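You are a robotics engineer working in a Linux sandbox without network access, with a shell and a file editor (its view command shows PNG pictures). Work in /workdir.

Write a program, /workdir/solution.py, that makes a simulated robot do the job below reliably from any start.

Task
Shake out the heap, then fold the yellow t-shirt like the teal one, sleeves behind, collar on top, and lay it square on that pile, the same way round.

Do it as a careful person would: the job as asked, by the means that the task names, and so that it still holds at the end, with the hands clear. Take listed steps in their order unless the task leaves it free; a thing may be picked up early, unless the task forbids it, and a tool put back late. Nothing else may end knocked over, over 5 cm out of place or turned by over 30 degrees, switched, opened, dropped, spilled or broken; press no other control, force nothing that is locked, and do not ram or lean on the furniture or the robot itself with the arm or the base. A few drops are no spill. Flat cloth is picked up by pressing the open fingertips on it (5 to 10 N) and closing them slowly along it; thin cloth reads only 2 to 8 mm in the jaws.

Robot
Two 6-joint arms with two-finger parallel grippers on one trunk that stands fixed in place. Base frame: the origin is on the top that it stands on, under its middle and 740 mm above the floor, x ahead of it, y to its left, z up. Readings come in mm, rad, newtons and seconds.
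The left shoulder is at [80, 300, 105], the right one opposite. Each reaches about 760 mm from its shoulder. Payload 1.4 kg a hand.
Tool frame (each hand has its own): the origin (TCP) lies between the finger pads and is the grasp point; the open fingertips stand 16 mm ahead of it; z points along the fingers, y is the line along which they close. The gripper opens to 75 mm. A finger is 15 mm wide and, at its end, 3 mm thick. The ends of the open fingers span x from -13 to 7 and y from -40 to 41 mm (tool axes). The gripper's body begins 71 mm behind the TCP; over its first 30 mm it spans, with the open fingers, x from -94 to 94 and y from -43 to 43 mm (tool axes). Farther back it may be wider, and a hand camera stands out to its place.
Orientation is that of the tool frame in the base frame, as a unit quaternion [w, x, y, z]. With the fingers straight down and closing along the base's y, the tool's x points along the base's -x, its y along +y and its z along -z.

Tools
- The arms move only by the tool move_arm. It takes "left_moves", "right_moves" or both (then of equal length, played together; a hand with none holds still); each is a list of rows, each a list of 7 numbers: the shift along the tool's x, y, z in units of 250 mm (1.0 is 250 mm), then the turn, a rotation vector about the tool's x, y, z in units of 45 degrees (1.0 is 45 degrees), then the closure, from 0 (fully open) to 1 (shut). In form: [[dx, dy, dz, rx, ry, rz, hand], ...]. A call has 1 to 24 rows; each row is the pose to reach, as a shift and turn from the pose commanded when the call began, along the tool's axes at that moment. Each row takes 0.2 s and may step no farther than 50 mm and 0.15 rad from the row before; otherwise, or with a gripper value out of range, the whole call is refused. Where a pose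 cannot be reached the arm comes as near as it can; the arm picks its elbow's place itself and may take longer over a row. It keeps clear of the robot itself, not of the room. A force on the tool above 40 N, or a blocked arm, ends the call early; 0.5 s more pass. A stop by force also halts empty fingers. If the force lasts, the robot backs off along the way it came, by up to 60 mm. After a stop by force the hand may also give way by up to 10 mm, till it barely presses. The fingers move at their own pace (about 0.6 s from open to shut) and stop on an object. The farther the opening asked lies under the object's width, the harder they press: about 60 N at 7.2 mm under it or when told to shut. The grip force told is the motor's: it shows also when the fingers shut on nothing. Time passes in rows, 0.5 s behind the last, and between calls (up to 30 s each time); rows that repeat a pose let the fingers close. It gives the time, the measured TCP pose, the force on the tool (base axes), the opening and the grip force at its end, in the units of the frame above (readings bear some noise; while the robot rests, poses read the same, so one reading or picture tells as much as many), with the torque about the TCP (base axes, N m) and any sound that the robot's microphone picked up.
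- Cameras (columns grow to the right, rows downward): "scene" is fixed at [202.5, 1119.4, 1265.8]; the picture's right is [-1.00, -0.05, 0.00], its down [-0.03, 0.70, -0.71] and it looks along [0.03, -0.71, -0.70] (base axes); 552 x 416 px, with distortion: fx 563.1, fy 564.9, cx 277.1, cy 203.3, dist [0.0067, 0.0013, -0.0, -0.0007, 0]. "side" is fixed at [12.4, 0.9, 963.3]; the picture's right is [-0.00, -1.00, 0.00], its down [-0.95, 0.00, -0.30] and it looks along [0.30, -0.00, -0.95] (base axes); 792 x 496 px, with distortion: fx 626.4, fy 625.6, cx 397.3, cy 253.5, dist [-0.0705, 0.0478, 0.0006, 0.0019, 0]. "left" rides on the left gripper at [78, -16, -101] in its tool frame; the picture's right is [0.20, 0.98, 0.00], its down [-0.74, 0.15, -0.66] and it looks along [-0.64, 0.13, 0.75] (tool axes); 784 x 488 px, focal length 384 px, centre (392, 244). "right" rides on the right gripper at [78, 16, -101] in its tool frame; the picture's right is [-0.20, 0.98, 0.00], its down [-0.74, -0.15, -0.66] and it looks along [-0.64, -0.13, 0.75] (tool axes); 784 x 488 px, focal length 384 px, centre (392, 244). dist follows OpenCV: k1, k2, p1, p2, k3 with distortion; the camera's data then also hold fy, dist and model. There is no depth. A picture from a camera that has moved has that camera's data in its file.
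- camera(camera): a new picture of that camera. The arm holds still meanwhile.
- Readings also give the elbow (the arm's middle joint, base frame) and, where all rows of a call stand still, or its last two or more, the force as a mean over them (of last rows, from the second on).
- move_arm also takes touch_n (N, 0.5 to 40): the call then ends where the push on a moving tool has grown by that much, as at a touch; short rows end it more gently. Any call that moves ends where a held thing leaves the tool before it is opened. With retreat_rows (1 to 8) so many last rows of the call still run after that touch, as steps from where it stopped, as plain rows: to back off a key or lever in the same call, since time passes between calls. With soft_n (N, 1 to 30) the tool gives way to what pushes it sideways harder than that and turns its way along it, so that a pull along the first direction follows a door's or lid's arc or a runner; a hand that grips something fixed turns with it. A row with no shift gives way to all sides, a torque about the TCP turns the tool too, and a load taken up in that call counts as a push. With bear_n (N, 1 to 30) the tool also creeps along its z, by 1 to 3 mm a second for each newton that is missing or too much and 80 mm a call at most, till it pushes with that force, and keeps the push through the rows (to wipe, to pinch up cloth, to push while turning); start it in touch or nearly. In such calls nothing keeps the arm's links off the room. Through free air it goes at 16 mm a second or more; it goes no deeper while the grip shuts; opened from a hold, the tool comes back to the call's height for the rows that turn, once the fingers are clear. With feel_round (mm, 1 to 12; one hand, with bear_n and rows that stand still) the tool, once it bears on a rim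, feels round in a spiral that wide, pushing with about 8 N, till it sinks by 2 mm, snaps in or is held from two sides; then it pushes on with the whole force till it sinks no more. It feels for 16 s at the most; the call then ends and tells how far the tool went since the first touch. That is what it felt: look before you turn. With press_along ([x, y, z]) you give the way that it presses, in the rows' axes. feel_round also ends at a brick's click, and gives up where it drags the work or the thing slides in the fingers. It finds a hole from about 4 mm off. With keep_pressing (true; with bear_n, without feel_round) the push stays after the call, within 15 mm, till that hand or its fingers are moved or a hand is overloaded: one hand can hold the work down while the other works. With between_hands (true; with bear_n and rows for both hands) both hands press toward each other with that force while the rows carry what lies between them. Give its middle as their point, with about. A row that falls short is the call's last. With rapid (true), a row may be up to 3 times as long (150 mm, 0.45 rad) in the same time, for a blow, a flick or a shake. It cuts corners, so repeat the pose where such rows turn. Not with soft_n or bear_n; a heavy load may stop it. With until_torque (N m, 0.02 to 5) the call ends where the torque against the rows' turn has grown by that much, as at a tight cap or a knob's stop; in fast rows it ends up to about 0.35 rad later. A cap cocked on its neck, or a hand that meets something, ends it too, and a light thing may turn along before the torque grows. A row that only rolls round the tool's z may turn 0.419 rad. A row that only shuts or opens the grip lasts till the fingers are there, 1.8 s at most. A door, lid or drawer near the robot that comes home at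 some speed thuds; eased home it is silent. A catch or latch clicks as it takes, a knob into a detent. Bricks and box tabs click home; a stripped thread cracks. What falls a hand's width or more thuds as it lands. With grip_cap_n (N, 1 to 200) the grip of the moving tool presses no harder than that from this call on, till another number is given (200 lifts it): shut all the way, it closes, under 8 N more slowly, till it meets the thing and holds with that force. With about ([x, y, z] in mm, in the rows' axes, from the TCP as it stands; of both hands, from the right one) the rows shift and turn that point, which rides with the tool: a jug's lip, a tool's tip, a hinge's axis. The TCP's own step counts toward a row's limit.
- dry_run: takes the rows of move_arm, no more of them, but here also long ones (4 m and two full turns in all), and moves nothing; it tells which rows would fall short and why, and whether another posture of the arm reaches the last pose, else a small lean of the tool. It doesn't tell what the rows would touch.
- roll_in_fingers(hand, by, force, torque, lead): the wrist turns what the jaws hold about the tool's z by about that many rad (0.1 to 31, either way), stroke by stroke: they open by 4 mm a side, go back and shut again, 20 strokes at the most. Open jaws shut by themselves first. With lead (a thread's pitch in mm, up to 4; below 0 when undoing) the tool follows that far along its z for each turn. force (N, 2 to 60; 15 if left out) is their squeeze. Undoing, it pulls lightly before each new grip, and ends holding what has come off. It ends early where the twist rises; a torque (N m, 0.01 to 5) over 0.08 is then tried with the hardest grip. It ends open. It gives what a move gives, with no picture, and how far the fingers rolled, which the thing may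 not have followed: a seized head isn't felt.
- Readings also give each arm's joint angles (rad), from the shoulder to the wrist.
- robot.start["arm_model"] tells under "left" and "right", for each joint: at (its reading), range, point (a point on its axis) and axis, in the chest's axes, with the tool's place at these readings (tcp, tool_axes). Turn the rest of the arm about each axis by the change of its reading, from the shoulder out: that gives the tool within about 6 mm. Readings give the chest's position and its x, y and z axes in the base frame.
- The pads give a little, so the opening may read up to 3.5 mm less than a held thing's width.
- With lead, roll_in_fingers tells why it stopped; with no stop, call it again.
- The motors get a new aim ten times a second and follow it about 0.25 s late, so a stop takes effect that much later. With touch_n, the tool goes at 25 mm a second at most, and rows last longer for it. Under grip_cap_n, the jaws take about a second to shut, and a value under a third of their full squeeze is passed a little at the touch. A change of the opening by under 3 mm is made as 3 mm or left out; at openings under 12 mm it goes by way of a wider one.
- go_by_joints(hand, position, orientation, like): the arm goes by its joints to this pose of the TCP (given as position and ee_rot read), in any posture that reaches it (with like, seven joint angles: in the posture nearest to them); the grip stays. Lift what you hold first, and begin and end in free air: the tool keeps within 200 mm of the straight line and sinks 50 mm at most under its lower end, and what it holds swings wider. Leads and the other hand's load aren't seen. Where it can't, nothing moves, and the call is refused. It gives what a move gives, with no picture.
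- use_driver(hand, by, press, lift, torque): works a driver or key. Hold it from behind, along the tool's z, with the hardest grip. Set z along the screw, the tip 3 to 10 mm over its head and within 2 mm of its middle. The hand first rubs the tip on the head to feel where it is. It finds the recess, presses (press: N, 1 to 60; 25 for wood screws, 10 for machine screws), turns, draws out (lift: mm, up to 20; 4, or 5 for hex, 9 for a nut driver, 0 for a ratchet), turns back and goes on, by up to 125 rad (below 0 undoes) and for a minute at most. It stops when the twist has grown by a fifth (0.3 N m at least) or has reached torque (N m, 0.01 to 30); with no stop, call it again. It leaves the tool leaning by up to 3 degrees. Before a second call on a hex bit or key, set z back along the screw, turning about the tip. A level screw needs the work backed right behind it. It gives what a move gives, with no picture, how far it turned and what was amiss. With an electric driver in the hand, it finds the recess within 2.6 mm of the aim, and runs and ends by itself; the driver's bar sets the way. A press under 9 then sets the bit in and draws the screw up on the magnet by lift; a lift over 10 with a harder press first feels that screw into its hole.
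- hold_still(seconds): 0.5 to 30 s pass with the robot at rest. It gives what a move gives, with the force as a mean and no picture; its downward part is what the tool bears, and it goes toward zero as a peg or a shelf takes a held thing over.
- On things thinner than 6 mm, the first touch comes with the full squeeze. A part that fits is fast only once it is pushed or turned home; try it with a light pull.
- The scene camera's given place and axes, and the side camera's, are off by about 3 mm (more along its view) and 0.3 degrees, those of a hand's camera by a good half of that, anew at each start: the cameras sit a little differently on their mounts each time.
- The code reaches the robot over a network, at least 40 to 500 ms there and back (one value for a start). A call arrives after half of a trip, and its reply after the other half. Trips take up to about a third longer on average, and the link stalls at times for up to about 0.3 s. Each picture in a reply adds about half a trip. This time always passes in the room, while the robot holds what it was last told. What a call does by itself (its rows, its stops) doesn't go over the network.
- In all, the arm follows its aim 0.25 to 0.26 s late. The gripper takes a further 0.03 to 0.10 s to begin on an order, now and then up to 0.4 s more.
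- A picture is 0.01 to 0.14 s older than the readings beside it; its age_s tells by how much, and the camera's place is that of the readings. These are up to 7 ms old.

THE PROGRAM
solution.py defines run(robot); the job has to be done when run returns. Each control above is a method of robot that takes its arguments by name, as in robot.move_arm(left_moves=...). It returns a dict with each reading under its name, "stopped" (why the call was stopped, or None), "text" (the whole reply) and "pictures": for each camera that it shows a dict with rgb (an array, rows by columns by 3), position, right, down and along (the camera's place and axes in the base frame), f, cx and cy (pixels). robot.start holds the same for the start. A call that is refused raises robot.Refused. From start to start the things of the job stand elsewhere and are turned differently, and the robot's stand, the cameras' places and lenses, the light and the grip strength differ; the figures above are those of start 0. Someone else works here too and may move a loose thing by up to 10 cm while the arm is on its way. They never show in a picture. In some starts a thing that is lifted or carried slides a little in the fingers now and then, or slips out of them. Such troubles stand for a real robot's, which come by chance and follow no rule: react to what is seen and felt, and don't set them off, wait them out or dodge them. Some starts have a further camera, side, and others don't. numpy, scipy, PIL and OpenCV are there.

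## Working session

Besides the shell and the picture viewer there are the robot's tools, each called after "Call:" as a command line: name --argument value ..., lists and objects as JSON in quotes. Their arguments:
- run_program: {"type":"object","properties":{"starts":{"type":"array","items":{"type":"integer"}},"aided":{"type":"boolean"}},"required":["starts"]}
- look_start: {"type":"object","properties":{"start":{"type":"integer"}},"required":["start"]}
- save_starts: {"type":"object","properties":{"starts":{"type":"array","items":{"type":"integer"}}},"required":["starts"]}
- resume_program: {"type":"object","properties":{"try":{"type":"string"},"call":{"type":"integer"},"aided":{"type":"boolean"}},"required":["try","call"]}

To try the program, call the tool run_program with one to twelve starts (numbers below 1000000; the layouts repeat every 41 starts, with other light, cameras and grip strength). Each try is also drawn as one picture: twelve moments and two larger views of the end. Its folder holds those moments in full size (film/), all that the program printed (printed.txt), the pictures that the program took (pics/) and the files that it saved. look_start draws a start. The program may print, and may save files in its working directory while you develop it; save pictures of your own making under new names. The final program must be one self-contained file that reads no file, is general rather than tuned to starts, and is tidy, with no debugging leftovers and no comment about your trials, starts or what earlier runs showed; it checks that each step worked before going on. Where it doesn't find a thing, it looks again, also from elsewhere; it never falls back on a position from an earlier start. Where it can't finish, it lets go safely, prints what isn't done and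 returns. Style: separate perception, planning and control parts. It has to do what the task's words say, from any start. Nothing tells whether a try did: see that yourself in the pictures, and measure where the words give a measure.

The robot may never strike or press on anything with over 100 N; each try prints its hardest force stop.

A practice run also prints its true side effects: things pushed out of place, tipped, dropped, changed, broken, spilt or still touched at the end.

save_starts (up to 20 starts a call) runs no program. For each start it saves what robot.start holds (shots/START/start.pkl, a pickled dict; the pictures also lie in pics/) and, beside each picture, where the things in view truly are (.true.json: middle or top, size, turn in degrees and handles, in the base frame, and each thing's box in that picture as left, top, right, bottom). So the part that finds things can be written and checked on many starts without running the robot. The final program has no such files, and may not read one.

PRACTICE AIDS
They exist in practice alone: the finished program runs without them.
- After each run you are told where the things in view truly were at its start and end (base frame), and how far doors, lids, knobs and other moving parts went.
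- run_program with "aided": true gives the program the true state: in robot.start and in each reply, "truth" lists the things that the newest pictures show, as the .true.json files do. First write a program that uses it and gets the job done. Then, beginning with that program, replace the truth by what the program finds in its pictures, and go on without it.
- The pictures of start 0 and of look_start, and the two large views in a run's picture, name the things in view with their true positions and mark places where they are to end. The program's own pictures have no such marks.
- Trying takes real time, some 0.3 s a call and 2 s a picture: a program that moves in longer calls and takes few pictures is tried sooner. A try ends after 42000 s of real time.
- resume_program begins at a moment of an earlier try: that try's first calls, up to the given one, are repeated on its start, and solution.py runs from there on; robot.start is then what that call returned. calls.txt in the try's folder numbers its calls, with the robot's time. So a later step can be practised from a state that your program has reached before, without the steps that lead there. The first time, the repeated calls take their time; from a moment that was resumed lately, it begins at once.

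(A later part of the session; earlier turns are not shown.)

```bash
cd /workdir && cat src/00_head.py src/10_vision.py src/15_shirt.py
```

```text
"""Shake out a crumpled t-shirt, fold it like the ones on the pile and lay it on that pile.

Units are mm, rad and N in the robot's base frame, unless a name says otherwise.
"""
from contextlib import suppress
from copy import copy
from dataclasses import dataclass, field, replace
from functools import cache, cached_property
from itertools import groupby, product, takewhile

import cv2
import numpy as np
from scipy import ndimage
from scipy.spatial import cKDTree
from scipy.spatial.transform import Rotation

cv2.setNumThreads(1)

HANDS = ("left", "right")
SIDE = {"left": 1, "right": -1}
AHEAD, LEFTWARD = np.array([1.0, 0.0]), np.array([0.0, 1.0])
TABLE_END = 530.0
PILE_HEIGHT = 42.0
deg = np.radians


class GiveUp(Exception):
    """The job can't be finished; the message tells why."""


def unit(v):
    v = np.asarray(v, float)
    return v / max(np.linalg.norm(v), 1e-9)


def heading(v):
    return float(np.arctan2(v[1], v[0]))


def direction(angle):
    return np.array([np.cos(angle), np.sin(angle)])


def left_of(v):
    return np.array([-v[1], v[0]], float)


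def wrap(angle):
    return (angle + np.pi) % (2 * np.pi) - np.pi


def at_height(xy, z):
    return np.array([xy[0], xy[1], z], float)


# ----------------------------------------------------------------------------------------------
# Perception: cameras and colours
# ----------------------------------------------------------------------------------------------

def project(picture, points):
    """Pixels of points in the base frame; those behind the camera land far outside."""
    offset = np.asarray(points, float) - picture["position"]
    depth = offset @ picture["along"]
    x, y = (offset @ picture[axis] / np.maximum(depth, 1.0) for axis in ("right", "down"))
    hidden = (depth <= 1.0) | (x * x + y * y > 2.0)
    if picture.get("dist") is not None:
        k1, k2, p1, p2, k3 = picture["dist"]
        r2 = x * x + y * y
        gain = 1 + r2 * (k1 + r2 * (k2 + r2 * k3))
        x, y = (x * gain + 2 * p1 * x * y + p2 * (r2 + 2 * x * x),
                y * gain + 2 * p2 * x * y + p1 * (r2 + 2 * y * y))
    pixels = np.stack([picture["f"] * x + picture["cx"], picture.get("fy", picture["f"]) * y + picture["cy"]], -1)
    pixels[hidden] = -1e4
    return pixels


class Map:
    """A grid over the table as seen from above: rows run along -x and columns along -y."""

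    FAR, NEAR, LEFT, RIGHT, CELL = 600.0, 0.0, 760.0, -520.0, 1.5
    SHAPE = (int((FAR - NEAR) / CELL), int((LEFT - RIGHT) / CELL))

    @classmethod
    def points(cls, cells):
        """Base x, y of (row, column) pairs."""
        return np.array([cls.FAR, cls.LEFT]) - cls.CELL * np.asarray(cells, float)

    @classmethod
    def cells(cls, points):
        return (np.array([cls.FAR, cls.LEFT]) - np.asarray(points, float)[..., :2]) / cls.CELL

    @classmethod
    def read(cls, layer, points):
        """The values of a layer of the map at these points."""
        cells = np.moveaxis(cls.cells(np.atleast_2d(points)), -1, 0)
        return ndimage.map_coordinates(layer.astype(np.float32), cells, order=1)

    @classmethod
    @cache
    def grid(cls, height=0.0, step=1):
        """The points of every step-th cell, at this height."""
        points = cls.points(np.moveaxis(np.indices(cls.SHAPE), 0, -1)[::step, ::step])
        return np.dstack([points, np.full(points.shape[:2], height)])

    @classmethod
    def draw(cls, picture, height, step=1):
        """The picture laid on the level plane at this height, and which cells it covers."""
        pixels = project(picture, cls.grid(height, step)).astype(np.float32)
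        rgb = cv2.remap(picture["rgb"], pixels[..., 0], pixels[..., 1], cv2.INTER_CUBIC)
        rows, columns = picture["rgb"].shape[:2]
        return rgb, np.all((pixels >= 1) & (pixels <= [columns - 2, rows - 2]), axis=-1)


def chroma(rgb):
    """Log ratios red/green and green/blue, which hardly change with light and shade."""
    log = np.log(cv2.GaussianBlur(rgb.astype(np.float32), (0, 0), 0.8) + 4.0)
    return log[..., 0] - log[..., 1], log[..., 1] - log[..., 2]


def is_yellow(rgb):
    """The yellow shirt, with its blue print."""
    red, yellow = chroma(rgb)
    plain, blue = (yellow - 0.6 * red > 0.46) & (red > -0.15), is_blue(rgb)
    return plain | ndimage.binary_closing(plain | blue, iterations=4) & ndimage.binary_dilation(blue, iterations=6)


def is_teal(rgb):
    red, yellow = chroma(rgb)
    return (red < -0.25) & (np.abs(yellow) < 0.35)


def is_blue(rgb):
    return chroma(rgb)[1] < -0.3


def dark_lines(rgb):
    """How strongly each cell lies on a thin dark line, such as a seam."""
    log = np.log(rgb[..., :2].astype(np.float32).sum(-1) + 4.0)
    rr, rc, cc = (ndimage.gaussian_filter(log, 1.0, order=order) for order in ((2, 0), (1, 1), (0, 2)))
    return (rr + cc) / 2 + np.hypot((rr - cc) / 2, rc)


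def largest_part(mask):
    labels, count = ndimage.label(mask)
    if count == 0:
        return mask
    return labels == 1 + np.argmax(np.bincount(labels.ravel())[1:])


# ----------------------------------------------------------------------------------------------
# Perception: outlines and the shirt's pattern
# ----------------------------------------------------------------------------------------------

@dataclass
class Outline:
    """Evenly spaced points of a rim, with their outward normals."""

    points: np.ndarray
    normals: np.ndarray

    @classmethod
    def of_polygon(cls, polygon, spacing=4.0):
        polygon = np.asarray(polygon, float)
        if cv2.contourArea(polygon.astype(np.float32), True) < 0:
            polygon = polygon[::-1]
        closed = np.vstack([polygon, polygon[:1]])
        way = np.r_[0, np.cumsum(np.linalg.norm(np.diff(closed, axis=0), axis=1))]
        points = np.stack([np.interp(np.arange(0, way[-1], spacing), way, closed[:, k]) for k in range(2)], -1)
        along = np.roll(points, -2, 0) - np.roll(points, 2, 0)
        return cls(points, along[:, ::-1] * [1, -1] / np.maximum(np.linalg.norm(along, axis=1, keepdims=True), 1e-6))

    @classmethod
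    def of_half(cls, half):
        """The outline that is made of this half and its mirror image."""
        return cls.of_polygon(np.vstack([half, np.array(half)[::-1] * [1, -1]]))

    @classmethod
    def of_mask(cls, mask):
        contours = cv2.findContours(mask.astype(np.uint8), cv2.RETR_EXTERNAL, cv2.CHAIN_APPROX_NONE)[0]
        cells = max(contours, key=len)[:, 0, ::-1].astype(float)
        return cls.of_polygon(Map.points(ndimage.gaussian_filter1d(cells, 1.5, axis=0, mode="wrap")))

    def where(self, test):
        """The part whose two coordinates pass the test."""
        chosen = test(*self.points.T)
        return Outline(self.points[chosen], self.normals[chosen])


class Cut:
    """The shirt's pattern: u runs toward the collar and v to the left, from the hem's middle (folded: its own)."""

    HALF_WIDTH, LENGTH, HEM_SEAM = 160.0, 436.0, 15.0
    FOLDED_LENGTH, FOLDED_WIDTH = 229.0, 189.0
    HEM_CORNER, ARMPIT, SHOULDER = (0.0, HALF_WIDTH), (257.0, HALF_WIDTH), (401.0, 134.0)
    CUFF_LOW, CUFF_TOP = (247.0, 199.0), (331.0, 248.0)
    NECK = [(429.0, 60.0), (LENGTH, 52.0), (426.0, 37.0)]
    WHOLE = Outline.of_half([HEM_CORNER, ARMPIT, CUFF_LOW, CUFF_TOP, (368.0, 198.0), SHOULDER, *NECK])
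    HEM = WHOLE.where(lambda u, v: u < 130)
    TOP = WHOLE.where(lambda u, v: u > 240)
    BODY = WHOLE.where(lambda u, v: (u < 235) | (np.abs(v) < 140))
    RIGHT_SIDE = BODY.where(lambda u, v: v < 60)
    FOLDED = Outline.of_half([(-109, 40), (-106, 72), (-96, 84), (86, 89), (100, 63), (110, 50), (101, 24)])


@dataclass
class Placing:
    """Where the pattern lies: a point (u, v) of it is at origin + axes @ (u, v)."""

    origin: np.ndarray
    axes: np.ndarray
    score: float = 0.0

    def at(self, point, side=1):
        return self.origin + (np.asarray(point, float) * [1, side]) @ self.axes.T

    @property
    def up(self):
        return unit(self.axes[:, 0])

    @property
    def across(self):
        return left_of(self.up)


class Matcher:
    """Fits parts of the pattern to a rim."""

    NORMAL_WEIGHT = 14.0

    def __init__(self, rim):
        self.rim = rim
        self.tree = cKDTree(np.c_[rim.points, self.NORMAL_WEIGHT * rim.normals])

    def fit(self, part, stiffness=3.0, up=None):
        """The best place for the part, its collar pointing about along `up` if that is given."""
        angles = deg(np.arange(0, 360, 6)) if up is None else heading(up) + deg(np.arange(-24, 25, 6))
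        fits = [self.refine(guess, part, stiffness) for guess in self._guesses(part, angles)]
        return max(fits, key=lambda placing: placing.score, default=Placing(np.zeros(2), np.eye(2)))

    def _guesses(self, part, angles, cell=12.0, count=8):
        """Pairs of rim points that face the same way vote for where the pattern lies."""
        points, normals = part.points[::2], part.normals[::2]
        middle, found = points.mean(0), []
        for angle in angles:
            turn = np.array([direction(angle), left_of(direction(angle))]).T
            ours, theirs = np.nonzero(normals @ turn.T @ self.rim.normals.T > 0.94)
            if len(ours) == 0:
                continue
            cells = np.round((self.rim.points[theirs] - (points[ours] - middle) @ turn.T) / cell).astype(int)
            low = cells.min(0)
            votes = np.zeros(np.ptp(cells, axis=0) + 1)
            np.add.at(votes, tuple((cells - low).T), 1)
            votes = ndimage.gaussian_filter(votes, 0.7, mode="constant")
            best = np.unravel_index(np.argmax(votes), votes.shape)
            found.append(Placing((best + low) * cell - turn @ middle, turn, votes[best]))
        return sorted(found, key=lambda placing: -placing.score)[:count]

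    def misses(self, placing, part):
        """For each point of the part: how far off the rim is, and which point of it is nearest."""
        return self.tree.query(np.c_[placing.at(part.points), self.NORMAL_WEIGHT * part.normals @ placing.axes.T])

    def refine(self, placing, part, stiffness=3.0):
        """Slide, turn and slightly shear the pattern till the part lies on the rim."""
        middle = part.points.mean(0)
        spread = (part.points - middle) / 100.0
        values = np.r_[placing.at(middle), 100.0 * placing.axes.ravel()]
        rigid = np.vstack([0.3 * np.eye(6), stiffness * np.array([[0, 0, 1, 0, 0, -1], [0, 0, 0, 1, 1, 0]]) / 2 ** 0.5])
        for reach in (20, 20, 14, 14, 10, 10, 7, 7):
            misses, nearest = self.misses(placing, part)
            normals, targets = self.rim.normals[nearest], self.rim.points[nearest]
            weights = 1 / (1 + (misses / reach) ** 4)
            terms = np.c_[normals, normals[:, :1] * spread, normals[:, 1:] * spread] * weights[:, None]
            cos, sin = unit([values[2] + values[5], values[4] - values[3]])
            scale = stiffness * np.array([0, 0, cos, -sin, sin, cos]) / 2 ** 0.5
            values = np.linalg.lstsq(
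                np.vstack([terms, rigid, scale]),
                np.r_[np.sum(normals * targets, 1) * weights, 0.3 * values, 0, 0, 100.0 * stiffness * 2 ** 0.5],
                rcond=None)[0]
            axes = values[2:].reshape(2, 2) / 100.0
            placing = Placing(values[:2] - axes @ middle, axes)
        return replace(placing, score=float(np.mean(self.misses(placing, part)[0] < 9.0)))


@dataclass
class Box:
    """The rectangle of a folded shirt; `up` points to its collar."""

    middle: np.ndarray
    up: np.ndarray
    length: float
    width: float
    overhang: float = 0.0

    @property
    def across(self):
        return left_of(self.up)

    def at(self, along, across=0.0):
        return self.middle + along * self.up + across * self.across

    def distances(self, points):
        """How far the points lie outside the rectangle; negative within it."""
        local = np.abs((points - self.middle) @ np.array([self.up, self.across]).T)
        return (local - [self.length / 2, self.width / 2]).max(-1)

    def measures(self, length, width, tolerance):
        """Whether it has about this size, with nothing sticking far out."""
        return max(abs(self.length - length), abs(self.width - width), self.overhang) < tolerance

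    def is_near(self, other, distance, angle):
        return np.linalg.norm(self.middle - other.middle) < distance and self.up @ other.up > np.cos(angle)

    def offsets(self, other):
        """How far the middles of this box's four edges lie from the other's, across those edges."""
        shift = self.middle - other.middle
        return np.array([shift @ axis + sign * (ours - theirs) / 2 for sign in (1, -1) for axis, ours, theirs in
                         ((other.up, self.length, other.length), (other.across, self.width, other.width))])


# ----------------------------------------------------------------------------------------------
# Perception: the cloth on the table
# ----------------------------------------------------------------------------------------------

class Cloth:
    """A shirt of one colour as one or more pictures show it, taken to lie at one height."""

    LEAST_AREA = 4000.0

    def __init__(self, pictures, colour, height):
        self.colour, self.height = colour, height
        views = [Map.draw(picture, height) for picture in pictures]
        self.rgb = views[-1][0]
        self.seen = np.any([seen for _, seen in views], axis=0)
        self.coloured = np.any([colour(rgb) & seen for rgb, seen in views], axis=0)
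        self.mask = ndimage.binary_fill_holes(largest_part(ndimage.binary_opening(self.coloured, iterations=2)))
        self.points = Map.points(np.argwhere(self.mask))
        self.area = len(self.points) * Map.CELL ** 2

    @property
    def found(self):
        return self.area > self.LEAST_AREA

    @cached_property
    def rim(self):
        """The outline, without the stretches where the pictures end."""
        inside = ndimage.binary_erosion(self.seen, iterations=4, border_value=1)
        return Outline.of_mask(self.mask).where(lambda x, y: Map.read(inside, np.c_[x, y]) > 0.5)

    @cached_property
    def matcher(self):
        return Matcher(self.rim)

    def has_moved(self, picture):
        """Whether a later picture shows this cloth where it was not; hidden parts don't count."""
        rgb, seen = Map.draw(picture, self.height)
        away = ndimage.distance_transform_edt(~self.mask) * Map.CELL
        fresh = self.colour(rgb) & seen & ~self.coloured & (away > 10) & (away < 110) & (Map.grid()[..., 0] < TABLE_END)
        return ndimage.binary_opening(fresh, iterations=2).sum() * Map.CELL ** 2 > 600

    def covers(self, points):
        return Map.read(self.mask, points) > 0.5

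    def shows_print(self):
        return (is_blue(self.rgb) & self.mask).sum() * Map.CELL ** 2 > 700

    def shows_hem(self, placing):
        """Whether the hem's seam runs along the pattern's hem; a folded edge has none."""
        v, u = np.meshgrid(np.linspace(-125, 125, 50), np.arange(Cut.HEM_SEAM - 8, Cut.HEM_SEAM + 20, 1.0))
        lines = dark_lines(self.rgb)
        near, plain = (Map.read(lines, placing.at(np.dstack([u + shift, v]))).reshape(len(u), 10, 5).mean(2).max(0)
                       for shift in (0, 50))
        return np.mean(near > 1.8 * np.median(plain)) > 0.75

    def inward(self, point, radius=35.0):
        """The way into the cloth from a point of its rim."""
        distances = np.linalg.norm(self.points - point, axis=1)
        return unit(self.points[distances < distances.min() + radius].mean(0) - point)

    def edge(self, near, inward):
        """Where a line through a place near the rim enters the cloth."""
        probe = near + np.arange(-40.0, 60.0)[:, None] * inward
        return probe[np.argmax(self.covers(probe))]

    def outermost(self, near, outward, radius=50.0):
        """Of the rim's points near a place, the one that lies farthest out."""
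        distances = np.linalg.norm(self.rim.points - near, axis=1)
        points = self.rim.points[distances < distances.min() + radius]
        return points[np.argmax(points @ outward)]

    def corners(self):
        """The rim's corners, the sharpest first."""
        fill = Map.read(ndimage.gaussian_filter(self.mask.astype(np.float32), 22.0 / Map.CELL), self.rim.points)
        corners = []
        for point in self.rim.points[np.argsort(fill)][:len(fill) // 2]:
            if all(np.linalg.norm(point - other) > 70 for other in corners):
                corners.append(point)
        return corners

    def ends(self):
        """The two points that lie farthest apart."""
        gaps = np.linalg.norm(self.rim.points[:, None] - self.rim.points, axis=-1)
        return self.rim.points[list(np.unravel_index(np.argmax(gaps), gaps.shape))]

    def triangle_cuffs(self):
        """A shirt that has hung by a cuff and a corner of its hem lies as a triangle, the other cuff at its apex."""
        ends = self.ends()
        heights = np.abs((self.rim.points - ends[0]) @ left_of(unit(ends[1] - ends[0])))
        apex = self.rim.points[np.argmax(heights)]
        end = ends[np.argmax(np.linalg.norm(ends - apex, axis=1))]
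        return [apex, self.outermost(end, end - apex)] if heights.max() > 240 else []

    def box(self, up):
        """The rectangle round the cloth whose length runs about along `up`."""
        for reach in (0.5, 0.3):
            angles = wrap(4 * (np.arctan2(*self.rim.normals.T[::-1]) - heading(up))) / 4
            up = direction(heading(up) + np.median(angles[np.abs(angles) < reach]))
        edges, overhangs = [], []
        for outward, share in ((up, 95), (-up, 70), (left_of(up), 70), (-left_of(up), 70)):
            reaches = self.rim.points @ outward
            facing = (self.rim.normals @ outward > 0.7) & (reaches > np.median(self.points @ outward))
            edges.append(np.percentile(reaches[facing], share) if facing.any() else reaches.max())
            overhangs.append(reaches.max() - edges[-1])
        middle = (up * (edges[0] - edges[1]) + left_of(up) * (edges[2] - edges[3])) / 2
        return Box(middle, up, edges[0] + edges[1], edges[2] + edges[3], max(overhangs))

    def folded_box(self, up=None, outline=Cut.FOLDED):
        """The rectangle of a folded shirt with this outline, or None if too little of one shows."""
        def in_view(placing):
            return Map.read(self.seen, placing.at(outline.points)) > 0.5

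        def closeness(placing):
            return np.mean(np.exp(-(self.matcher.misses(placing, outline)[0][in_view(placing)] / 5.0) ** 2))

        if not self.found:
            return None
        ups = [direction(angle) for angle in deg(np.arange(0, 360, 45))] if up is None else [up]
        fits = [self.matcher.fit(outline, 12.0, up) for up in ups]
        fits = [fit for fit in fits if in_view(fit).mean() > 0.4 and fit.score > 0.4 * in_view(fit).mean()]
        best = max(fits, key=closeness, default=None)
        return best and Box(best.origin, best.up, Cut.FOLDED_LENGTH, Cut.FOLDED_WIDTH)

    def outline_on(self, pile):
        """The rim in the pile's own axes."""
        axes = np.array([pile.up, pile.across]).T
        return Outline((self.rim.points - pile.middle) @ axes, self.rim.normals @ axes)

    def strays_from(self, pile):
        """How far the rim gets from the outline of a folded shirt that lies there: outward, and inward."""
        local = self.outline_on(pile).points
        outline = Cut.FOLDED.points.astype(np.float32)
        inside = [cv2.pointPolygonTest(outline, (float(u), float(v)), True) for u, v in local]
        return pile.distances(self.rim.points).max(), max(inside)
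```

```bash
cd /workdir && cat src/17_calibration.py src/20_arms.py
```

```text
# ----------------------------------------------------------------------------------------------
# Perception: where the hands truly are
# ----------------------------------------------------------------------------------------------

def camera_moved(picture, turn, shift):
    axes = {name: turn @ picture[name] for name in ("right", "down", "along")}
    return dict(picture, position=turn @ picture["position"] + shift, **axes)


class Calibration:
    """Finds how far an arm is off its readings, by laying its camera's pictures of the table on an overview.

    The unknowns are six joint offsets and a small shift. `views` holds pairs of joint readings and a picture.
    """

    SPREAD = np.r_[deg([0.7, 0.7, 1.3, 3.0, 2.0, 3.0]), 4.0, 4.0, 4.0]
    COARSE, FINE = 4, 2

    def __init__(self, model, overview, views):
        self.model = model
        self.views = [(joints, self._toned(picture, 2.5)) for joints, picture in views]
        self.grains = {step: self._grain(self._toned(overview, 0.4 * step), step) for step in (self.COARSE, self.FINE)}

    def true_arm(self):
        """The arm that suits the pictures best, or the model if none makes them agree."""
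        guesses = np.random.default_rng(0).normal(0.0, self.SPREAD, (16, 9))
        errors = max((self._refined(guess, self.COARSE) for guess in guesses), key=lambda fit: fit[1])[0]
        errors, likeness = self._refined(errors, self.FINE)
        return self.model.corrected(errors[:6], errors[6:]) if likeness > 0.55 else self.model

    @staticmethod
    def _toned(picture, blur):
        """The picture with brightness and chroma in place of its colours."""
        brightness = np.log(picture["rgb"].astype(np.float32).sum(-1) + 10.0)
        return dict(picture, rgb=cv2.GaussianBlur(np.dstack([brightness, *chroma(picture["rgb"])]), (0, 0), blur))

    @staticmethod
    def _grain(picture, step):
        """The table's pattern on the map, free of light and shade, and the cells that show the bare table."""
        points, (tones, bare) = Map.grid(0.0, step), Map.draw(picture, 0.0, step)
        bare &= (points[..., 0] < TABLE_END - 10.0) & (np.abs(points[..., 1]) < 370.0)
        bare &= np.linalg.norm(points - picture["position"], axis=-1) < 3.0 * picture["position"][2]
        if bare.any():
            bare &= np.all(np.abs(tones - np.median(tones[bare], axis=0)) < (0.45, 0.12, 0.18), axis=-1)
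        weights = ndimage.binary_erosion(bare, iterations=8 // step).astype(np.float32)
        fine, broad = (cv2.GaussianBlur(tones[..., 0] * weights, (0, 0), width)
                       / (cv2.GaussianBlur(weights, (0, 0), width) + 1e-4) for width in (0.7, 3.0))
        return fine - broad, ndimage.binary_erosion(weights)

    def _refined(self, errors, step):
        """Better values for the unknowns, and how alike the patterns then are."""
        for _ in range(8):
            arm = self.model.corrected(errors[:6], errors[6:])
            terms, misses, likeness = zip(*(self._compared(arm, *view, step) for view in self.views))
            terms, misses = np.vstack([*terms, np.diag(1 / self.SPREAD)]), np.hstack([*misses, -errors / self.SPREAD])
            errors = errors + np.linalg.solve(terms.T @ terms, terms.T @ misses)
        return errors, np.mean(likeness)

    def _compared(self, arm, joints, picture, step):
        """How one view's pattern changes with each unknown, how it misses the overview's, and how alike they are."""
        picture = camera_moved(picture, *self.model.motion_to(arm, joints))
        (ours, bare), (theirs, known) = self._grain(picture, step), self.grains[step]
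        bare &= known
        if bare.sum() < 4000 / step ** 2:
            return np.zeros((0, 9)), [], 0.0
        ours, theirs = (grain / (grain[bare].std() + 1e-6) for grain in (ours, theirs))
        slopes = np.stack([*np.gradient(ours + theirs), 0 * ours], -1)[bare] / (2 * Map.CELL * step)
        points, misses = Map.grid(0.0, step)[bare], (theirs - ours)[bare]
        rays = points - picture["position"]
        slopes[:, 2] = -np.sum(slopes * rays, axis=1) / rays[:, 2]
        pivots, axes = arm.forward(joints)[2:]
        at_rest = np.cross(self.model.axes, self.model.tcp - self.model.points)
        by_joints = np.cross(points, slopes) @ axes.T - slopes @ (np.cross(axes, pivots) + at_rest).T
        weights = 0.035 * step / np.sqrt(1 + misses ** 2)
        return np.c_[by_joints, slopes] * weights[:, None], misses * weights, np.mean((ours * theirs)[bare])


# ----------------------------------------------------------------------------------------------
# Planning: the arms' kinematics
# ----------------------------------------------------------------------------------------------

OPEN, SHUT = 0.0, 1.0
FULL_GAP = 75.0
TIP_AHEAD = 16.0


def grip_for(gap):
    return float(np.clip(1 - gap / FULL_GAP, OPEN, SHUT))


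def tool_axes(yaw, lean=0.0, toward=None):
    """Fingers down and closing across `yaw`; then their tips lean toward a heading (`yaw` if none)."""
    hinge = -left_of(direction(yaw if toward is None else toward))
    return turned(Rotation.from_euler("ZY", [yaw, np.pi]).as_matrix(), lean * at_height(hinge, 0.0))


def fingertip_drop(axes, gap):
    """How far the lowest corner of the fingertips lies under the TCP."""
    return float(np.abs(axes[2, :2]) @ [8.0, gap / 2] - TIP_AHEAD * axes[2, 2])


def yaw_of(axes):
    """The yaw that the tool has once it is stood upright."""
    hinge = np.cross(axes[:, 2], [0.0, 0.0, -1.0])
    upright = turned(axes, unit(hinge) * np.arctan2(np.linalg.norm(hinge), -axes[2, 2]))
    return heading(-upright[:, 0])


def turn_between(a, b):
    """The rotation vector that takes the axes a to the axes b, in the base frame."""
    return Rotation.from_matrix(b @ a.T).as_rotvec()


def turned(axes, rotvec):
    return Rotation.from_rotvec(rotvec).as_matrix() @ axes


@dataclass
class Pose:
    position: np.ndarray
    axes: np.ndarray
    grip: float = OPEN

    @classmethod
    def of_tips(cls, tips, axes, grip=SHUT):
        """The pose that has the middle of the fingertips there."""
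        return cls(np.asarray(tips, float) - TIP_AHEAD * axes[:, 2], axes, grip)

    def moved(self, shift):
        return replace(self, position=self.position + np.asarray(shift, float))


@dataclass
class Grasp:
    """A pose on the surface under the cloth, the way into the cloth, the yaw, and the yaw that would suit best."""

    pose: Pose
    inward: np.ndarray
    yaw: float = 0.0
    ideal_yaw: float = 0.0


@dataclass
class Waypoint:
    """Poses for one hand or both, and how to get there: in rows of `step` mm, or in so many rows."""

    poses: dict
    step: float = 48.0
    rows: int = 0
    swing: bool = False
    rapid: bool = False

    def raised(self, lifts):
        """The same waypoint with each hand higher by its lift."""
        return replace(self, poses={hand: pose.moved([0, 0, lifts[hand]]) for hand, pose in self.poses.items()})


class Arm:
    """The kinematics of one arm, from the model that the robot gives."""

    JOINTS = [0, 1, 3, 4, 5, 6]
    LIMIT_MARGIN = np.array([0.1, 0.1, 0.1, 0.05, 0.3, 0.06])
    STRAIGHTEST_ELBOW = 0.62
    WIDEST_ROLL = deg(112)
    ABREAST_YAW = deg(102)

    def __init__(self, model, chest):
        self.rest = np.array(model["at"])[self.JOINTS]
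        limits = np.array(model["range"])[self.JOINTS]
        self.low, self.high = limits[:, 0] + self.LIMIT_MARGIN, limits[:, 1] - self.LIMIT_MARGIN
        self.low[2] = self.STRAIGHTEST_ELBOW
        self.points = np.array(model["point"])[self.JOINTS] + chest
        self.axes = np.array([unit(a) for a in np.array(model["axis"])[self.JOINTS]])
        self.cross = [np.cross(np.eye(3), a) for a in self.axes]
        self.tcp = np.array(model["tcp"]) + chest
        self.tool = Rotation.from_matrix(np.array(model["tool_axes"]).T).as_matrix()
        self.foot = self.points[0, :2]

    def corrected(self, offsets, shift):
        """The arm whose joints stand so much beyond their readings; its tool's place at rest moves by `shift`."""
        arm = copy(self)
        arm.rest = self.rest - offsets
        shift = shift + self.tcp - arm.forward(self.rest)[0]
        arm.points, arm.tcp = self.points + shift, self.tcp + shift
        return arm

    def motion_to(self, other, joints):
        """The turn and the shift that take this arm's tool to where another has it at the same readings."""
        (tcp, tool), (other_tcp, other_tool) = self.forward(joints)[:2], other.forward(joints)[:2]
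        turn = other_tool @ tool.T
        return turn, other_tcp - turn @ tcp

    def pose_for(self, other, pose):
        """The pose that another arm has where this one comes nearest to the given pose."""
        joints, pose, _ = self.nearest(pose)
        turn, shift = self.motion_to(other, joints)
        return Pose(turn @ pose.position + shift, turn @ pose.axes, pose.grip)

    def forward(self, joints):
        """The TCP, the tool's axes, and a point and the axis of each joint."""
        rot, shift, points, axes = np.eye(3), np.zeros(3), [], []
        for point, axis, k, angle in zip(self.points, self.axes, self.cross, joints - self.rest):
            points.append(rot @ point + shift)
            axes.append(rot @ axis)
            step = np.eye(3) + np.sin(angle) * k + (1 - np.cos(angle)) * k @ k
            shift = shift + rot @ (point - step @ point)
            rot = rot @ step
        return rot @ self.tcp + shift, rot @ self.tool, np.array(points), np.array(axes)

    def nearest(self, pose, seed=None):
        """The reachable pose nearest to this one; the position counts before the turn.

        Gives its joints, the pose, and by how much (mm, rad) it falls short.
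        """
        joints, weight = np.clip(self._seed(pose) if seed is None else seed, self.low, self.high), 20.0
        for _ in range(40):
            tcp, tool, points, axes = self.forward(joints)
            error = np.r_[pose.position - tcp, weight * turn_between(tool, pose.axes)]
            jacobian = np.r_[np.cross(axes, tcp - points).T, weight * axes.T]
            free = np.ones(6, bool)
            while True:
                j = jacobian * free
                step = np.linalg.solve(j.T @ j + 40 * np.eye(6), j.T @ error)
                blocked = free & (((joints <= self.low) & (step < 0)) | ((joints >= self.high) & (step > 0)))
                if not blocked.any():
                    break
                free &= ~blocked
            size = np.abs(step).max()
            if size < 1e-3:
                break
            joints = np.clip(joints + step * min(1.0, 0.3 / size), self.low, self.high)
        short = np.linalg.norm(error[:3]), np.linalg.norm(error[3:]) / weight
        if short[0] > 1.0 or short[1] > 0.005:
            pose = Pose(tcp if short[0] > 1.0 else pose.position, tool, pose.grip)
        return joints, pose, short

    def _seed(self, pose):
        """A posture with the arm swung toward the pose and the hand rolled toward it."""
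        seed = self.rest.copy()
        bearing = self.bearing(pose.position)
        seed[0] += self.axes[0, 2] * bearing
        seed[5] += self.axes[5, 2] * wrap(yaw_of(pose.axes) - bearing)
        return seed

    def bearing(self, point):
        return heading(np.asarray(point[:2]) - self.foot)

    def distance(self, point):
        return float(np.linalg.norm(np.asarray(point[:2]) - self.foot))

    def pressing_depth(self, point):
        """How far under a surface the soft arm has to aim to press on it with 5 to 10 N."""
        return 0.033 * self.distance(point)

    def reaches(self, pose):
        shift, turn = self.nearest(pose)[2]
        return shift < 1.5 and turn < 0.02

    def stance(self, position, yaw, grip=SHUT, least_lean=0.0):
        """The most upright pose there: the tool leans outward when far or high, inward near the arm's foot."""
        bearing = self.bearing(position)
        yaw = bearing + np.clip(yaw - bearing, -self.WIDEST_ROLL, self.WIDEST_ROLL)
        least = least_lean - 28.0 * np.clip((175.0 - self.distance(position)) / 70.0, 0.0, 1.0)
        return self.first_reached(Pose(np.array(position, float), tool_axes(yaw, deg(lean), bearing), grip)
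                                  for lean in np.arange(least, 101.0, 5.0))

    def first_reached(self, poses):
        """The first of these poses that the arm reaches, else the one that it comes nearest to."""
        missed = []
        for pose in poses:
            shift, turn = self.nearest(pose)[2]
            if shift < 1.5 and turn < 0.02:
                return pose
            missed.append((shift + 60.0 * turn, pose))
        return min(missed, key=lambda miss: miss[0])[1]

    def abreast(self, side, tips, up, grip=SHUT):
        """A pose for hands that hold an edge side by side: the wrists lean apart, and back as far as needed."""
        axes = tool_axes(heading(up) - side * self.ABREAST_YAW, deg(28), heading(up) - side * np.pi / 2)
        return self.first_reached(Pose.of_tips(tips, turned(axes, -lean * at_height(left_of(up), 0.0)), grip)
                                  for lean in deg(np.arange(0, 60, 3)))

    def grasp(self, point, inward, later=(), tilt=0.0, floor=0.0):
        """The best way to pinch at a point with jaws that close along `inward`, or None.

        The hand tilts by up to `tilt`, so that the outer finger is the lower one and gets under the cloth's edge.
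        `later` holds the (place, turn) pairs that the hand has to get to afterwards.
        """
        bearing, line, options = self.bearing(point), heading(left_of(inward)), []
        for ideal in (bearing + wrap(line - bearing), bearing + wrap(line + np.pi - bearing)):
            twist = max([0.0] + [abs(ideal + turn - self.bearing(place)) - self.WIDEST_ROLL for place, turn in later])
            for skew, lean, slope in product(deg(np.arange(-60, 61, 7.5)), deg([0, 10, 20, 28, 35]),
                                             np.arange(tilt, -0.01, -deg(6))):
                roll = ideal + skew - bearing
                camera_on_foot = self.distance(point) < 175 and abs(roll) < deg(45)
                if abs(roll) <= self.WIDEST_ROLL and not camera_on_foot:
                    cost = abs(skew) + 0.5 * lean + 0.1 * abs(roll) + 0.7 * twist + 1.5 * (tilt - slope)
                    options.append((cost, ideal + skew, lean * np.sign(np.cos(roll)), slope, ideal))
        for _, yaw, lean, slope, ideal in sorted(options)[:400]:
            hinge = direction(yaw) * np.sign(left_of(direction(yaw)) @ inward)
            pose = Pose(at_height(point, floor), turned(tool_axes(yaw, lean), slope * at_height(hinge, 0.0)))
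            if all(self.reaches(pose.moved([0, 0, z])) for z in (40, 10)):
                return Grasp(pose, inward, yaw, ideal)
        return None
```

```bash
cd /workdir && cat src/40_control.py; cat dev/hook.py; cat dev/v1.py; cat dev/mk.sh
```

```text
# ----------------------------------------------------------------------------------------------
# Control: moves
# ----------------------------------------------------------------------------------------------

class Line:
    """A move of the TCP, straight or swinging round the arm's foot; the tool turns as the joints would take it."""

    def __init__(self, arm, start, goal, swing=False):
        self.arm, self.start, self.swing = arm, start, swing
        self.first, reached, _ = arm.nearest(start)
        self.last, self.goal, _ = arm.nearest(goal)
        self.offset = turn_between(reached.axes, start.axes)
        self.length = np.linalg.norm(self.goal.position - start.position)
        self.turn = np.linalg.norm(turn_between(start.axes, self.goal.axes))

    def at(self, part):
        if part >= 1:
            return self.goal
        ends, weights = (self.start.position, self.goal.position), (1 - part, part)
        position = np.dot(weights, ends)
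        if self.swing:
            distance = np.dot(weights, [self.arm.distance(end) for end in ends])
            position[:2] = self.arm.foot + distance * direction(np.dot(weights, [self.arm.bearing(end) for end in ends]))
        joints = np.dot(weights, (self.first, self.last))
        wanted = Pose(position, self.arm.forward(joints)[1], np.dot(weights, (self.start.grip, self.goal.grip)))
        pose = self.arm.nearest(wanted, joints)[1]
        return replace(pose, axes=turned(pose.axes, (1 - part) * self.offset))


class Body:
    """Both arms: turns paths in the base frame into rows.

    `models` are the arms as the robot reckons them, and `aims` their commanded poses; `arms` are the true ones.
    """

    ROWS_A_CALL = 24

    def __init__(self, robot):
        self.robot = robot
        self.reading = robot.start
        chest = np.array(robot.start["chest position"])
        self.models = {hand: Arm(robot.start["arm_model"][hand], chest) for hand in HANDS}
        self.arms = dict(self.models)
        self.aims, self.exact = {}, {}
        for hand in HANDS:
            self._take_measured_pose(hand)

    def pose(self, hand):
        """Where the hand has truly been sent."""
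        return self.models[hand].pose_for(self.arms[hand], self.aims[hand])

    def joints(self, hand):
        return np.array(self.reading[hand + "_joint angles"])[Arm.JOINTS]

    def height(self, hand):
        """How high the TCP truly is."""
        turn, shift = self.models[hand].motion_to(self.arms[hand], self.joints(hand))
        return (turn @ self.reading[hand + "_position"] + shift)[2]

    def gap(self, hand):
        return self.reading[hand + "_finger_gap"]

    def holds(self, hand):
        return self.aims[hand].grip == SHUT and self.gap(hand) > 0.6

    def picture(self, camera):
        picture = self.robot.camera(camera=camera)["pictures"][camera]
        if camera in HANDS:
            return camera_moved(picture, *self.models[camera].motion_to(self.arms[camera], self.joints(camera)))
        return picture

    def _take_measured_pose(self, hand):
        w, x, y, z = self.reading[hand + "_ee_rot"]
        grip = SHUT if self.reading[hand + "_finger_force"] > 8 else grip_for(self.gap(hand))
        axes = Rotation.from_quat([x, y, z, w]).as_matrix()
        self.aims[hand], self.exact[hand] = Pose(np.array(self.reading[hand + "_position"]), axes, grip), False

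    def jump(self, hand, pose):
        """Go through free air by the joints; this also makes the commanded pose known exactly."""
        joints, aim, _ = self.models[hand].nearest(self.arms[hand].pose_for(self.models[hand], pose))
        x, y, z, w = Rotation.from_matrix(aim.axes).as_quat()
        self.reading = self.robot.go_by_joints(
            hand=hand, position=aim.position.tolist(), orientation=[w, x, y, z],
            like=np.insert(joints, 2, 0.0).tolist())
        if self.reading["stopped"]:
            self._take_measured_pose(hand)
        else:
            self.aims[hand], self.exact[hand] = replace(aim, grip=self.aims[hand].grip), True

    def move(self, waypoints):
        """Go through the waypoints. Returns False if the move ended early."""
        for rapid, group in groupby(waypoints, key=lambda waypoint: waypoint.rapid):
            rows = self._rows(list(group), rapid)
            while rows:
                count = self._rows_in_call(rows)
                if not self._play(rows[:count], rapid):
                    return False
                rows = rows[count:]
        return True

    def _rows(self, waypoints, rapid):
        hands = [hand for hand in HANDS if any(hand in waypoint.poses for waypoint in waypoints)]
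        longest, widest = (148.0, 0.42) if rapid else (49.0, 0.14)
        rows, now = [], dict(self.aims)
        for waypoint in waypoints:
            goals = {h: self.arms[h].pose_for(self.models[h], pose) for h, pose in waypoint.poses.items()}
            lines = {h: Line(self.models[h], now[h], goals.get(h, now[h]), waypoint.swing) for h in hands}
            length = max(line.length for line in lines.values())
            count = int(np.ceil(max(waypoint.rows or length / waypoint.step, length / longest,
                                    max(line.turn for line in lines.values()) / widest, 1)))
            while True:
                part = [{h: line.at((k + 1) / count) for h, line in lines.items()} for k in range(count)]
                excess = max(max(np.linalg.norm(turn_between(a[h].axes, b[h].axes)) / widest,
                                 np.linalg.norm(a[h].position - b[h].position) / longest)
                             for a, b in zip([now] + part, part) for h in hands)
                if excess <= 1:
                    break
                if count > 100:
                    raise GiveUp("an arm finds no smooth way to its next place")
                count = max(count + 1, int(count * min(excess, 2.0)))
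            rows += part
            now.update(part[-1])
        return rows

    def _rows_in_call(self, rows):
        """A call takes a limited number of rows, and well under half a turn in all."""
        for count, row in enumerate(rows[:self.ROWS_A_CALL]):
            if any(np.linalg.norm(turn_between(self.aims[h].axes, pose.axes)) > 2.0 for h, pose in row.items()):
                return count
        return self.ROWS_A_CALL

    def _moves(self, rows):
        moves = {}
        for hand in rows[0]:
            start = self.aims[hand]
            moves[hand + "_moves"] = [
                np.r_[start.axes.T @ (row[hand].position - start.position) / 250.0,
                      start.axes.T @ turn_between(start.axes, row[hand].axes) / (np.pi / 4),
                      np.clip(row[hand].grip, OPEN, SHUT)].tolist() for row in rows]
        return moves

    def _play(self, rows, rapid):
        self.reading = self.robot.move_arm(**self._moves(rows), **({"rapid": True} if rapid else {}))
        if self.reading["stopped"] or "out of reach" in self.reading["text"]:
            for hand in rows[0]:
                self._take_measured_pose(hand)
            return False
        self.aims.update(rows[-1])
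        return all(np.linalg.norm(self.reading[h + "_position"] - aim.position) < 50 for h, aim in rows[-1].items())


# ----------------------------------------------------------------------------------------------
# Control: handling cloth
# ----------------------------------------------------------------------------------------------

class Hands:
    """Carries out plans: goes there, pinches, follows the path and lets go."""

    def __init__(self, body):
        self.body = body
        self.lifts = dict.fromkeys(HANDS, 0.0)

    def _resting(self, hand):
        pose = Pose(np.array([190.0, SIDE[hand] * 540.0, 230.0]), tool_axes(SIDE[hand] * deg(62), deg(30)))
        return replace(pose, grip=self.body.aims[hand].grip)

    def park(self):
        """Take both arms out of the view onto the middle of the table."""
        poses = {hand: self._resting(hand) for hand in HANDS}
        self.body.move([Waypoint(poses, swing=True)])
        for hand in HANDS:
            if not self.body.exact[hand]:
                self.body.jump(hand, poses[hand])

    def uncover_pile(self):
        """Swing the left arm over the middle of the table, out of the view onto the pile."""
        pose = Pose(np.array([215.0, -110.0, 200.0]), tool_axes(deg(-69), deg(35)), self.body.aims["left"].grip)
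        self.body.move([Waypoint({"right": self._resting("right")}, swing=True), Waypoint({"left": pose}, swing=True)])

    def survey(self, hand, poses):
        """The joints' readings and the picture of a hand's own camera at each of these poses."""
        views = []
        for pose in poses:
            self.body.move([Waypoint({hand: pose}, swing=True), Waypoint({hand: pose}, rows=2)])
            views.append((self.body.joints(hand), self.body.picture(hand)))
        return views

    def hover(self, plan):
        """Bring the open hands above their grasps."""
        grip = grip_for(plan.bite)
        way = [replace(w, poses={h: replace(pose, grip=grip) for h, pose in w.poses.items()}) for w in plan.approach]
        above = {h: replace(grasp.pose.moved([0, 0, plan.hover]), grip=grip) for h, grasp in plan.grasps.items()}
        return self.body.move(way + [Waypoint(above, swing=not way)])

    def feel(self, poses):
        """Lower the fingertips till they press on a surface, and note how much higher than planned it reads."""
        depths = {h: -5.0 - self.body.arms[h].pressing_depth(pose.position) for h, pose in poses.items()}
        if not self.body.move([Waypoint(poses, rows=3).raised(dict.fromkeys(poses, 24.0)),
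                               Waypoint(poses, rows=5).raised(depths)]):
            return False
        self.lifts.update({h: min(self.body.height(h) - pose.position[2], 15.0) for h, pose in poses.items()})
        return True

    def pinch(self, plan):
        """Pinch the cloth; a hand that gets too little of it tries again, harder and farther in."""
        empty = list(plan.grasps)
        for attempt in range(3):
            touch, way = self._pinch_way(plan, empty, attempt)
            if not (self.feel(touch) and self.move(way)):
                return False
            empty = [hand for hand in plan.grasps if self.body.gap(hand) < plan.least_gap]
            if not empty:
                return True
        return False

    def _pinch_way(self, plan, hands, attempt):
        """Where the open fingertips touch, and how they press on the cloth, close slowly and lift a little."""
        def at(closed, drawn, height=0.0, press=1.0 + 0.3 * attempt):
            gap, poses = plan.bite * (1 - closed), {}
            for hand in hands:
                pose, inward = plan.grasps[hand].pose, plan.grasps[hand].inward
                depth = press * self.body.arms[hand].pressing_depth(pose.position) - height
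                shift = at_height((7.0 * attempt + drawn * plan.draw) * inward, fingertip_drop(pose.axes, gap) - depth)
                poses[hand] = replace(pose.moved(shift), grip=grip_for(gap))
            return poses

        way = [at(0, 0.15, -2), at(0.3, 0.45), at(0.6, 0.8, -2), at(1, 1), at(1, 1), at(1, 1, 3), at(1, 1, 7), at(1, 1, 25)]
        return at(0, 0, press=0.0), [Waypoint(poses) for poses in way]

    def move(self, way):
        """Go along a way whose heights count from the surface that was last felt."""
        return self.body.move([waypoint.raised(self.lifts) for waypoint in way])

    def follow(self, path):
        """Go along a path; tells whether its hands still hold the cloth at the end."""
        return self.move(path) and all(self.body.holds(hand) for hand in path[-1].poses)

    def stroke(self, stroke):
        """Feel for the surface, unless the stroke begins beyond the table's end, go its way and rise."""
        hand, touch, up = stroke.hand, stroke.touch, [0, 0, 115 if stroke.glides else 80]
        self.lifts[hand] = 0.0
        if (self.body.move([Waypoint({hand: touch.moved(up)}, swing=True)])
                and (touch.position[0] > TABLE_END - 15.0 or self.feel({hand: touch}))):
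            (self._glide if stroke.glides else self.move)(stroke.way)
        self.body.move([Waypoint({hand: self.body.pose(hand).moved(up)})])

    def _glide(self, way):
        """What the soft arm is too high or too low at one waypoint is made up for at the next."""
        (hand,), extra = way[0].poses, 0.0
        for waypoint in way:
            if not self.move([waypoint.raised({hand: extra})]):
                return
            miss = waypoint.poses[hand].position[2] + self.lifts[hand] - self.body.height(hand)
            extra = np.clip(extra + 0.5 * miss, -10.0, 10.0)

    def put_back(self, grasps):
        """Take what is still held back to where it lay, and let go."""
        held = {h: replace(grasp.pose.moved([0, 0, 40]), grip=SHUT) for h, grasp in grasps.items() if self.body.holds(h)}
        self.rise([hand for hand in grasps if hand not in held])
        if held:
            self.body.move([Waypoint(held)])
            self.let_go({hand: -24.0 * grasps[hand].inward for hand in held})

    def let_go(self, away):
        """Open a little and draw the fingers off the cloth, each hand by its shift; then open and rise."""
        def at(part, height, rows, extra=0.0):
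            return Waypoint({h: replace(start[h].moved(at_height(part * np.asarray(shift), height)),
                                        grip=grip_for(gaps[h] + extra)) for h, shift in away.items()}, rows=rows)

        start, gaps = {h: self.body.pose(h) for h in away}, {h: self.body.gap(h) + 13.0 for h in away}
        if not self.body.move([at(0.1, 0, 1), at(0.2, 0, 1), at(1, 4, 3), at(1, 30, 1, 8), at(1, 75, 1, 16)]):
            self.rise(away)

    def rise(self, hands):
        """Open and go straight up."""
        for height in (4.0, 70.0) if hands else ():
            self.body.move([Waypoint({h: replace(self.body.pose(h).moved([0, 0, height]), grip=grip_for(45.0))
                                      for h in hands}, rows=3)])

import os, time, json, pickle, sys, traceback
_LOG=open('log.txt','a')
def log(*a):
    print(*[np.round(x,1).tolist() if isinstance(x,np.ndarray) else (round(x,2) if isinstance(x,float) else x) for x in a],file=_LOG,flush=True)
START=int(''.join(c for c in os.getcwd().split('start')[-1].split('_')[0] if c.isdigit()) or 0)
class Spy:
    def __init__(s,r):
        s._r=r; s.start=r.start; s.Refused=r.Refused; s.n=0; s.truth=None; s.t0=time.time(); s._truth(r.start)
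    def _truth(s,out):
        for t in out.get('truth') or []:
            if 'yellow' in t['name']: s.truth=t
    def __getattr__(s,name):
        f=getattr(s._r,name)
        def g(**kw):
            t=time.time()
            try: out=f(**kw)
            except Exception as e:
                log('REFUSED',name,str(e)[:300]); raise
            s.n+=1; s._truth(out)
            if name=='camera':
                T=s.truth or {}
                log(f"#{s.n} t={out.get('time')} cam {kw['camera']} open={T.get('lies_open')} top={T.get('top_z')} own={T.get('own_corners')} neck={T.get('neck')}".replace('.0,',',').replace('.0]',']'))
            elif name!='dry_run':
                hs=[h for h in HANDS if h+'_moves' in kw or kw.get('hand')==h]
                log(f"#{s.n} t={out['time']} real {time.time()-t:.0f} {name} n={len(kw.get(hs[0]+'_moves',[])) if hs else 0}",*[f"| {h[0]} {np.round(out[h+'_position']).astype(int).tolist()} gap {out[h+'_finger_gap']}/{out[h+'_finger_force']:.0f} F {np.round(out[h+'_ft_force']).astype(int).tolist()}" for h in hs],out['stopped'] or '',*[l for l in out['text'].split('\n') if (':' not in l[:60] and not l.startswith('stopped') or 'sound' in l or 'short' in l) and 'joints allow' not in l])
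            return out
        return g
def keep(name,rgb): cv2.imwrite(name+'.png',np.ascontiguousarray(rgb[...,::-1]))
D=np.radians
def _wrap(cls,name,after):
    f=getattr(cls,name)
    def g(self,*a,**k):
        out=f(self,*a,**k); after(self,out,*a); return out
    setattr(cls,name,g)
def _box(b): return None if b is None else f"mid {np.round(b.middle).tolist()} up {np.degrees(heading(b.up)):.0f} L {b.length:.0f} W {b.width:.0f} over {b.overhang:.0f}"
_names={id(Cut.BODY):'BODY',id(Cut.RIGHT_SIDE):'RIGHT',id(Cut.HEM):'HEM',id(Cut.TOP):'TOP',id(Cut.FOLDED):'FOLDED'}
_wrap(Matcher,'fit',lambda s,p,part,*a: log('fit',_names.get(id(part)),p.score,p.origin,round(np.degrees(heading(p.up)))))
def _widths(c,b):
    U=(c.rim.points-b.middle)@b.up/b.length+0.5; V=(c.rim.points-b.middle)@b.across
    return [int(np.ptp(V[abs(U-u)<0.04])) for u in (0.12,0.3,0.5,0.7,0.85) if (abs(U-u)<0.04).any()]
_wrap(Cloth,'box',lambda s,b,*a: log('box',_box(b),_widths(s,b)))
_wrap(Cloth,'folded_box',lambda s,b,*a: log('pile',_box(b)))
_wrap(Cloth,'has_moved',lambda s,m,*a: m and log('MOVED'))
_wrap(Hands,'hover',lambda s,ok,p: log('PLAN',p.name,ok,{h:(np.round(g.pose.position[:2]).tolist(),round(np.degrees(yaw_of(g.pose.axes))),round(np.degrees(np.arccos(min(1,-g.pose.axes[2,2]))))) for h,g in p.grasps.items()}))
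_wrap(Hands,'pinch',lambda s,ok,p,*a: log('pinch',ok,[s.body.gap(h) for h in p.grasps]))
_wrap(Hands,'follow',lambda s,ok,p,*a: log('follow',ok,[s.body.gap(h) for h in p[-1].poses]))
_look=Job.look
def _logged_look(self,*a):
    c=_look(self,*a); log('LOOK'); return c
Job.look=_logged_look
_run=run
def run(robot):
    try: _run(Spy(robot))
    except Exception: log(traceback.format_exc()); raise
_init=Job.__init__
def _init2(self,robot):
    _init(self,robot)
    if robot.start['time']: self.cameras=['side','scene']
Job.__init__=_init2
def _profile(c,p):
    U=(c.points-p.origin)@p.up; V=(c.points-p.origin)@p.across
    log('profile',p.origin,round(np.degrees(heading(p.up))),[(int(V[abs(U-u)<8].max()),int(V[abs(U-u)<8].min())) for u in (30,130,230,310,380) if (abs(U-u)<8).any()])
_refine=Matcher.refine
def _r(self,placing,part,stiffness=None):
    if stiffness is not None: return _refine(self,placing,part,stiffness)
    p=_refine(self,placing,part); _profile(self.rim,p); return p
Matcher.refine=_r
PICS=set(); _cur=[None]
_wrap(Hands,'hover',lambda s,ok,p: _cur.__setitem__(0,p.name))
_wrap(Hands,'feel',lambda s,ok,p: log('feel',ok,{h[0]:round(float(s.lifts[h]),1) for h in p}))
_wrap(Calibration,'_refined',lambda s,o,e,step: step==s.FINE and log('CAL',round(float(o[1]),2),np.round(np.r_[np.degrees(o[0][:6]),o[0][6:]],2).tolist(),'at',np.round(s.model.rest,3).tolist()))
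def _pb(b): return (round(b.middle[0]),round(b.middle[1]),round(np.degrees(heading(-b.up))))
def _teal(job):
    T=getattr(job.body.robot,'_last',[])
    return [(t['name'].split()[1],np.round(t['centre'][:2]).tolist(),round(t['yaw']-90)) for t in T if 'folded' in t['name']]
_t=Spy._truth
def _tr(s,out):
    _t(s,out)
    if out.get('truth'): s._last=out['truth']
Spy._truth=_tr
_wrap(Job,'look_left',lambda s,c,col,*a: (log('LOOK' if col is is_yellow else 'PILE'),log('TRUE',_teal(s))))
_wrap(Cloth,'strays_from',lambda s,o,p: (log('STRAYS',*map(float,o),'pile',_pb(p),'edges',np.round(s.box(p.up).offsets(p)))))
for _n in ('draw','push'): _wrap(Shifting,_n,lambda s,w,p,g,_n=_n: log('STROKE',_n,'from',_pb(p),'to',w and (w.hand[0],)+_pb(w.place),'goal',_pb(g)))
_wrap(Job,'stack',lambda s,ok,*a: log('RES',ok))
_wrap(Job,'return_pile',lambda s,ok,*a: log('BACK',ok,_box(s.pile),_box(s.home)))
Job.ATTEMPTS=1; Job.SPREADING_STEPS=8; PICS.update(['lay'])
def _final(job):
    if job.home is not None:
        a=job.body.arms['left']; q=np.minimum(job.pile.middle,(400,520)); job.hands.survey('left',[a.stance(at_height(q,165.0),a.bearing(q),OPEN)]); log('TRUE',_teal(job)); job.hands.park()
_do=Job.do
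def _d(job):
    _do(job); _final(job)
Job.do=_d
_wu=Job.wind_up
def _w(job):
    _wu(job); _final(job)
Job.wind_up=_w
#!/bin/bash
cd /workdir; cat src/*.py dev/hook.py "$@" > solution.py; python3 -m py_compile solution.py; date
```

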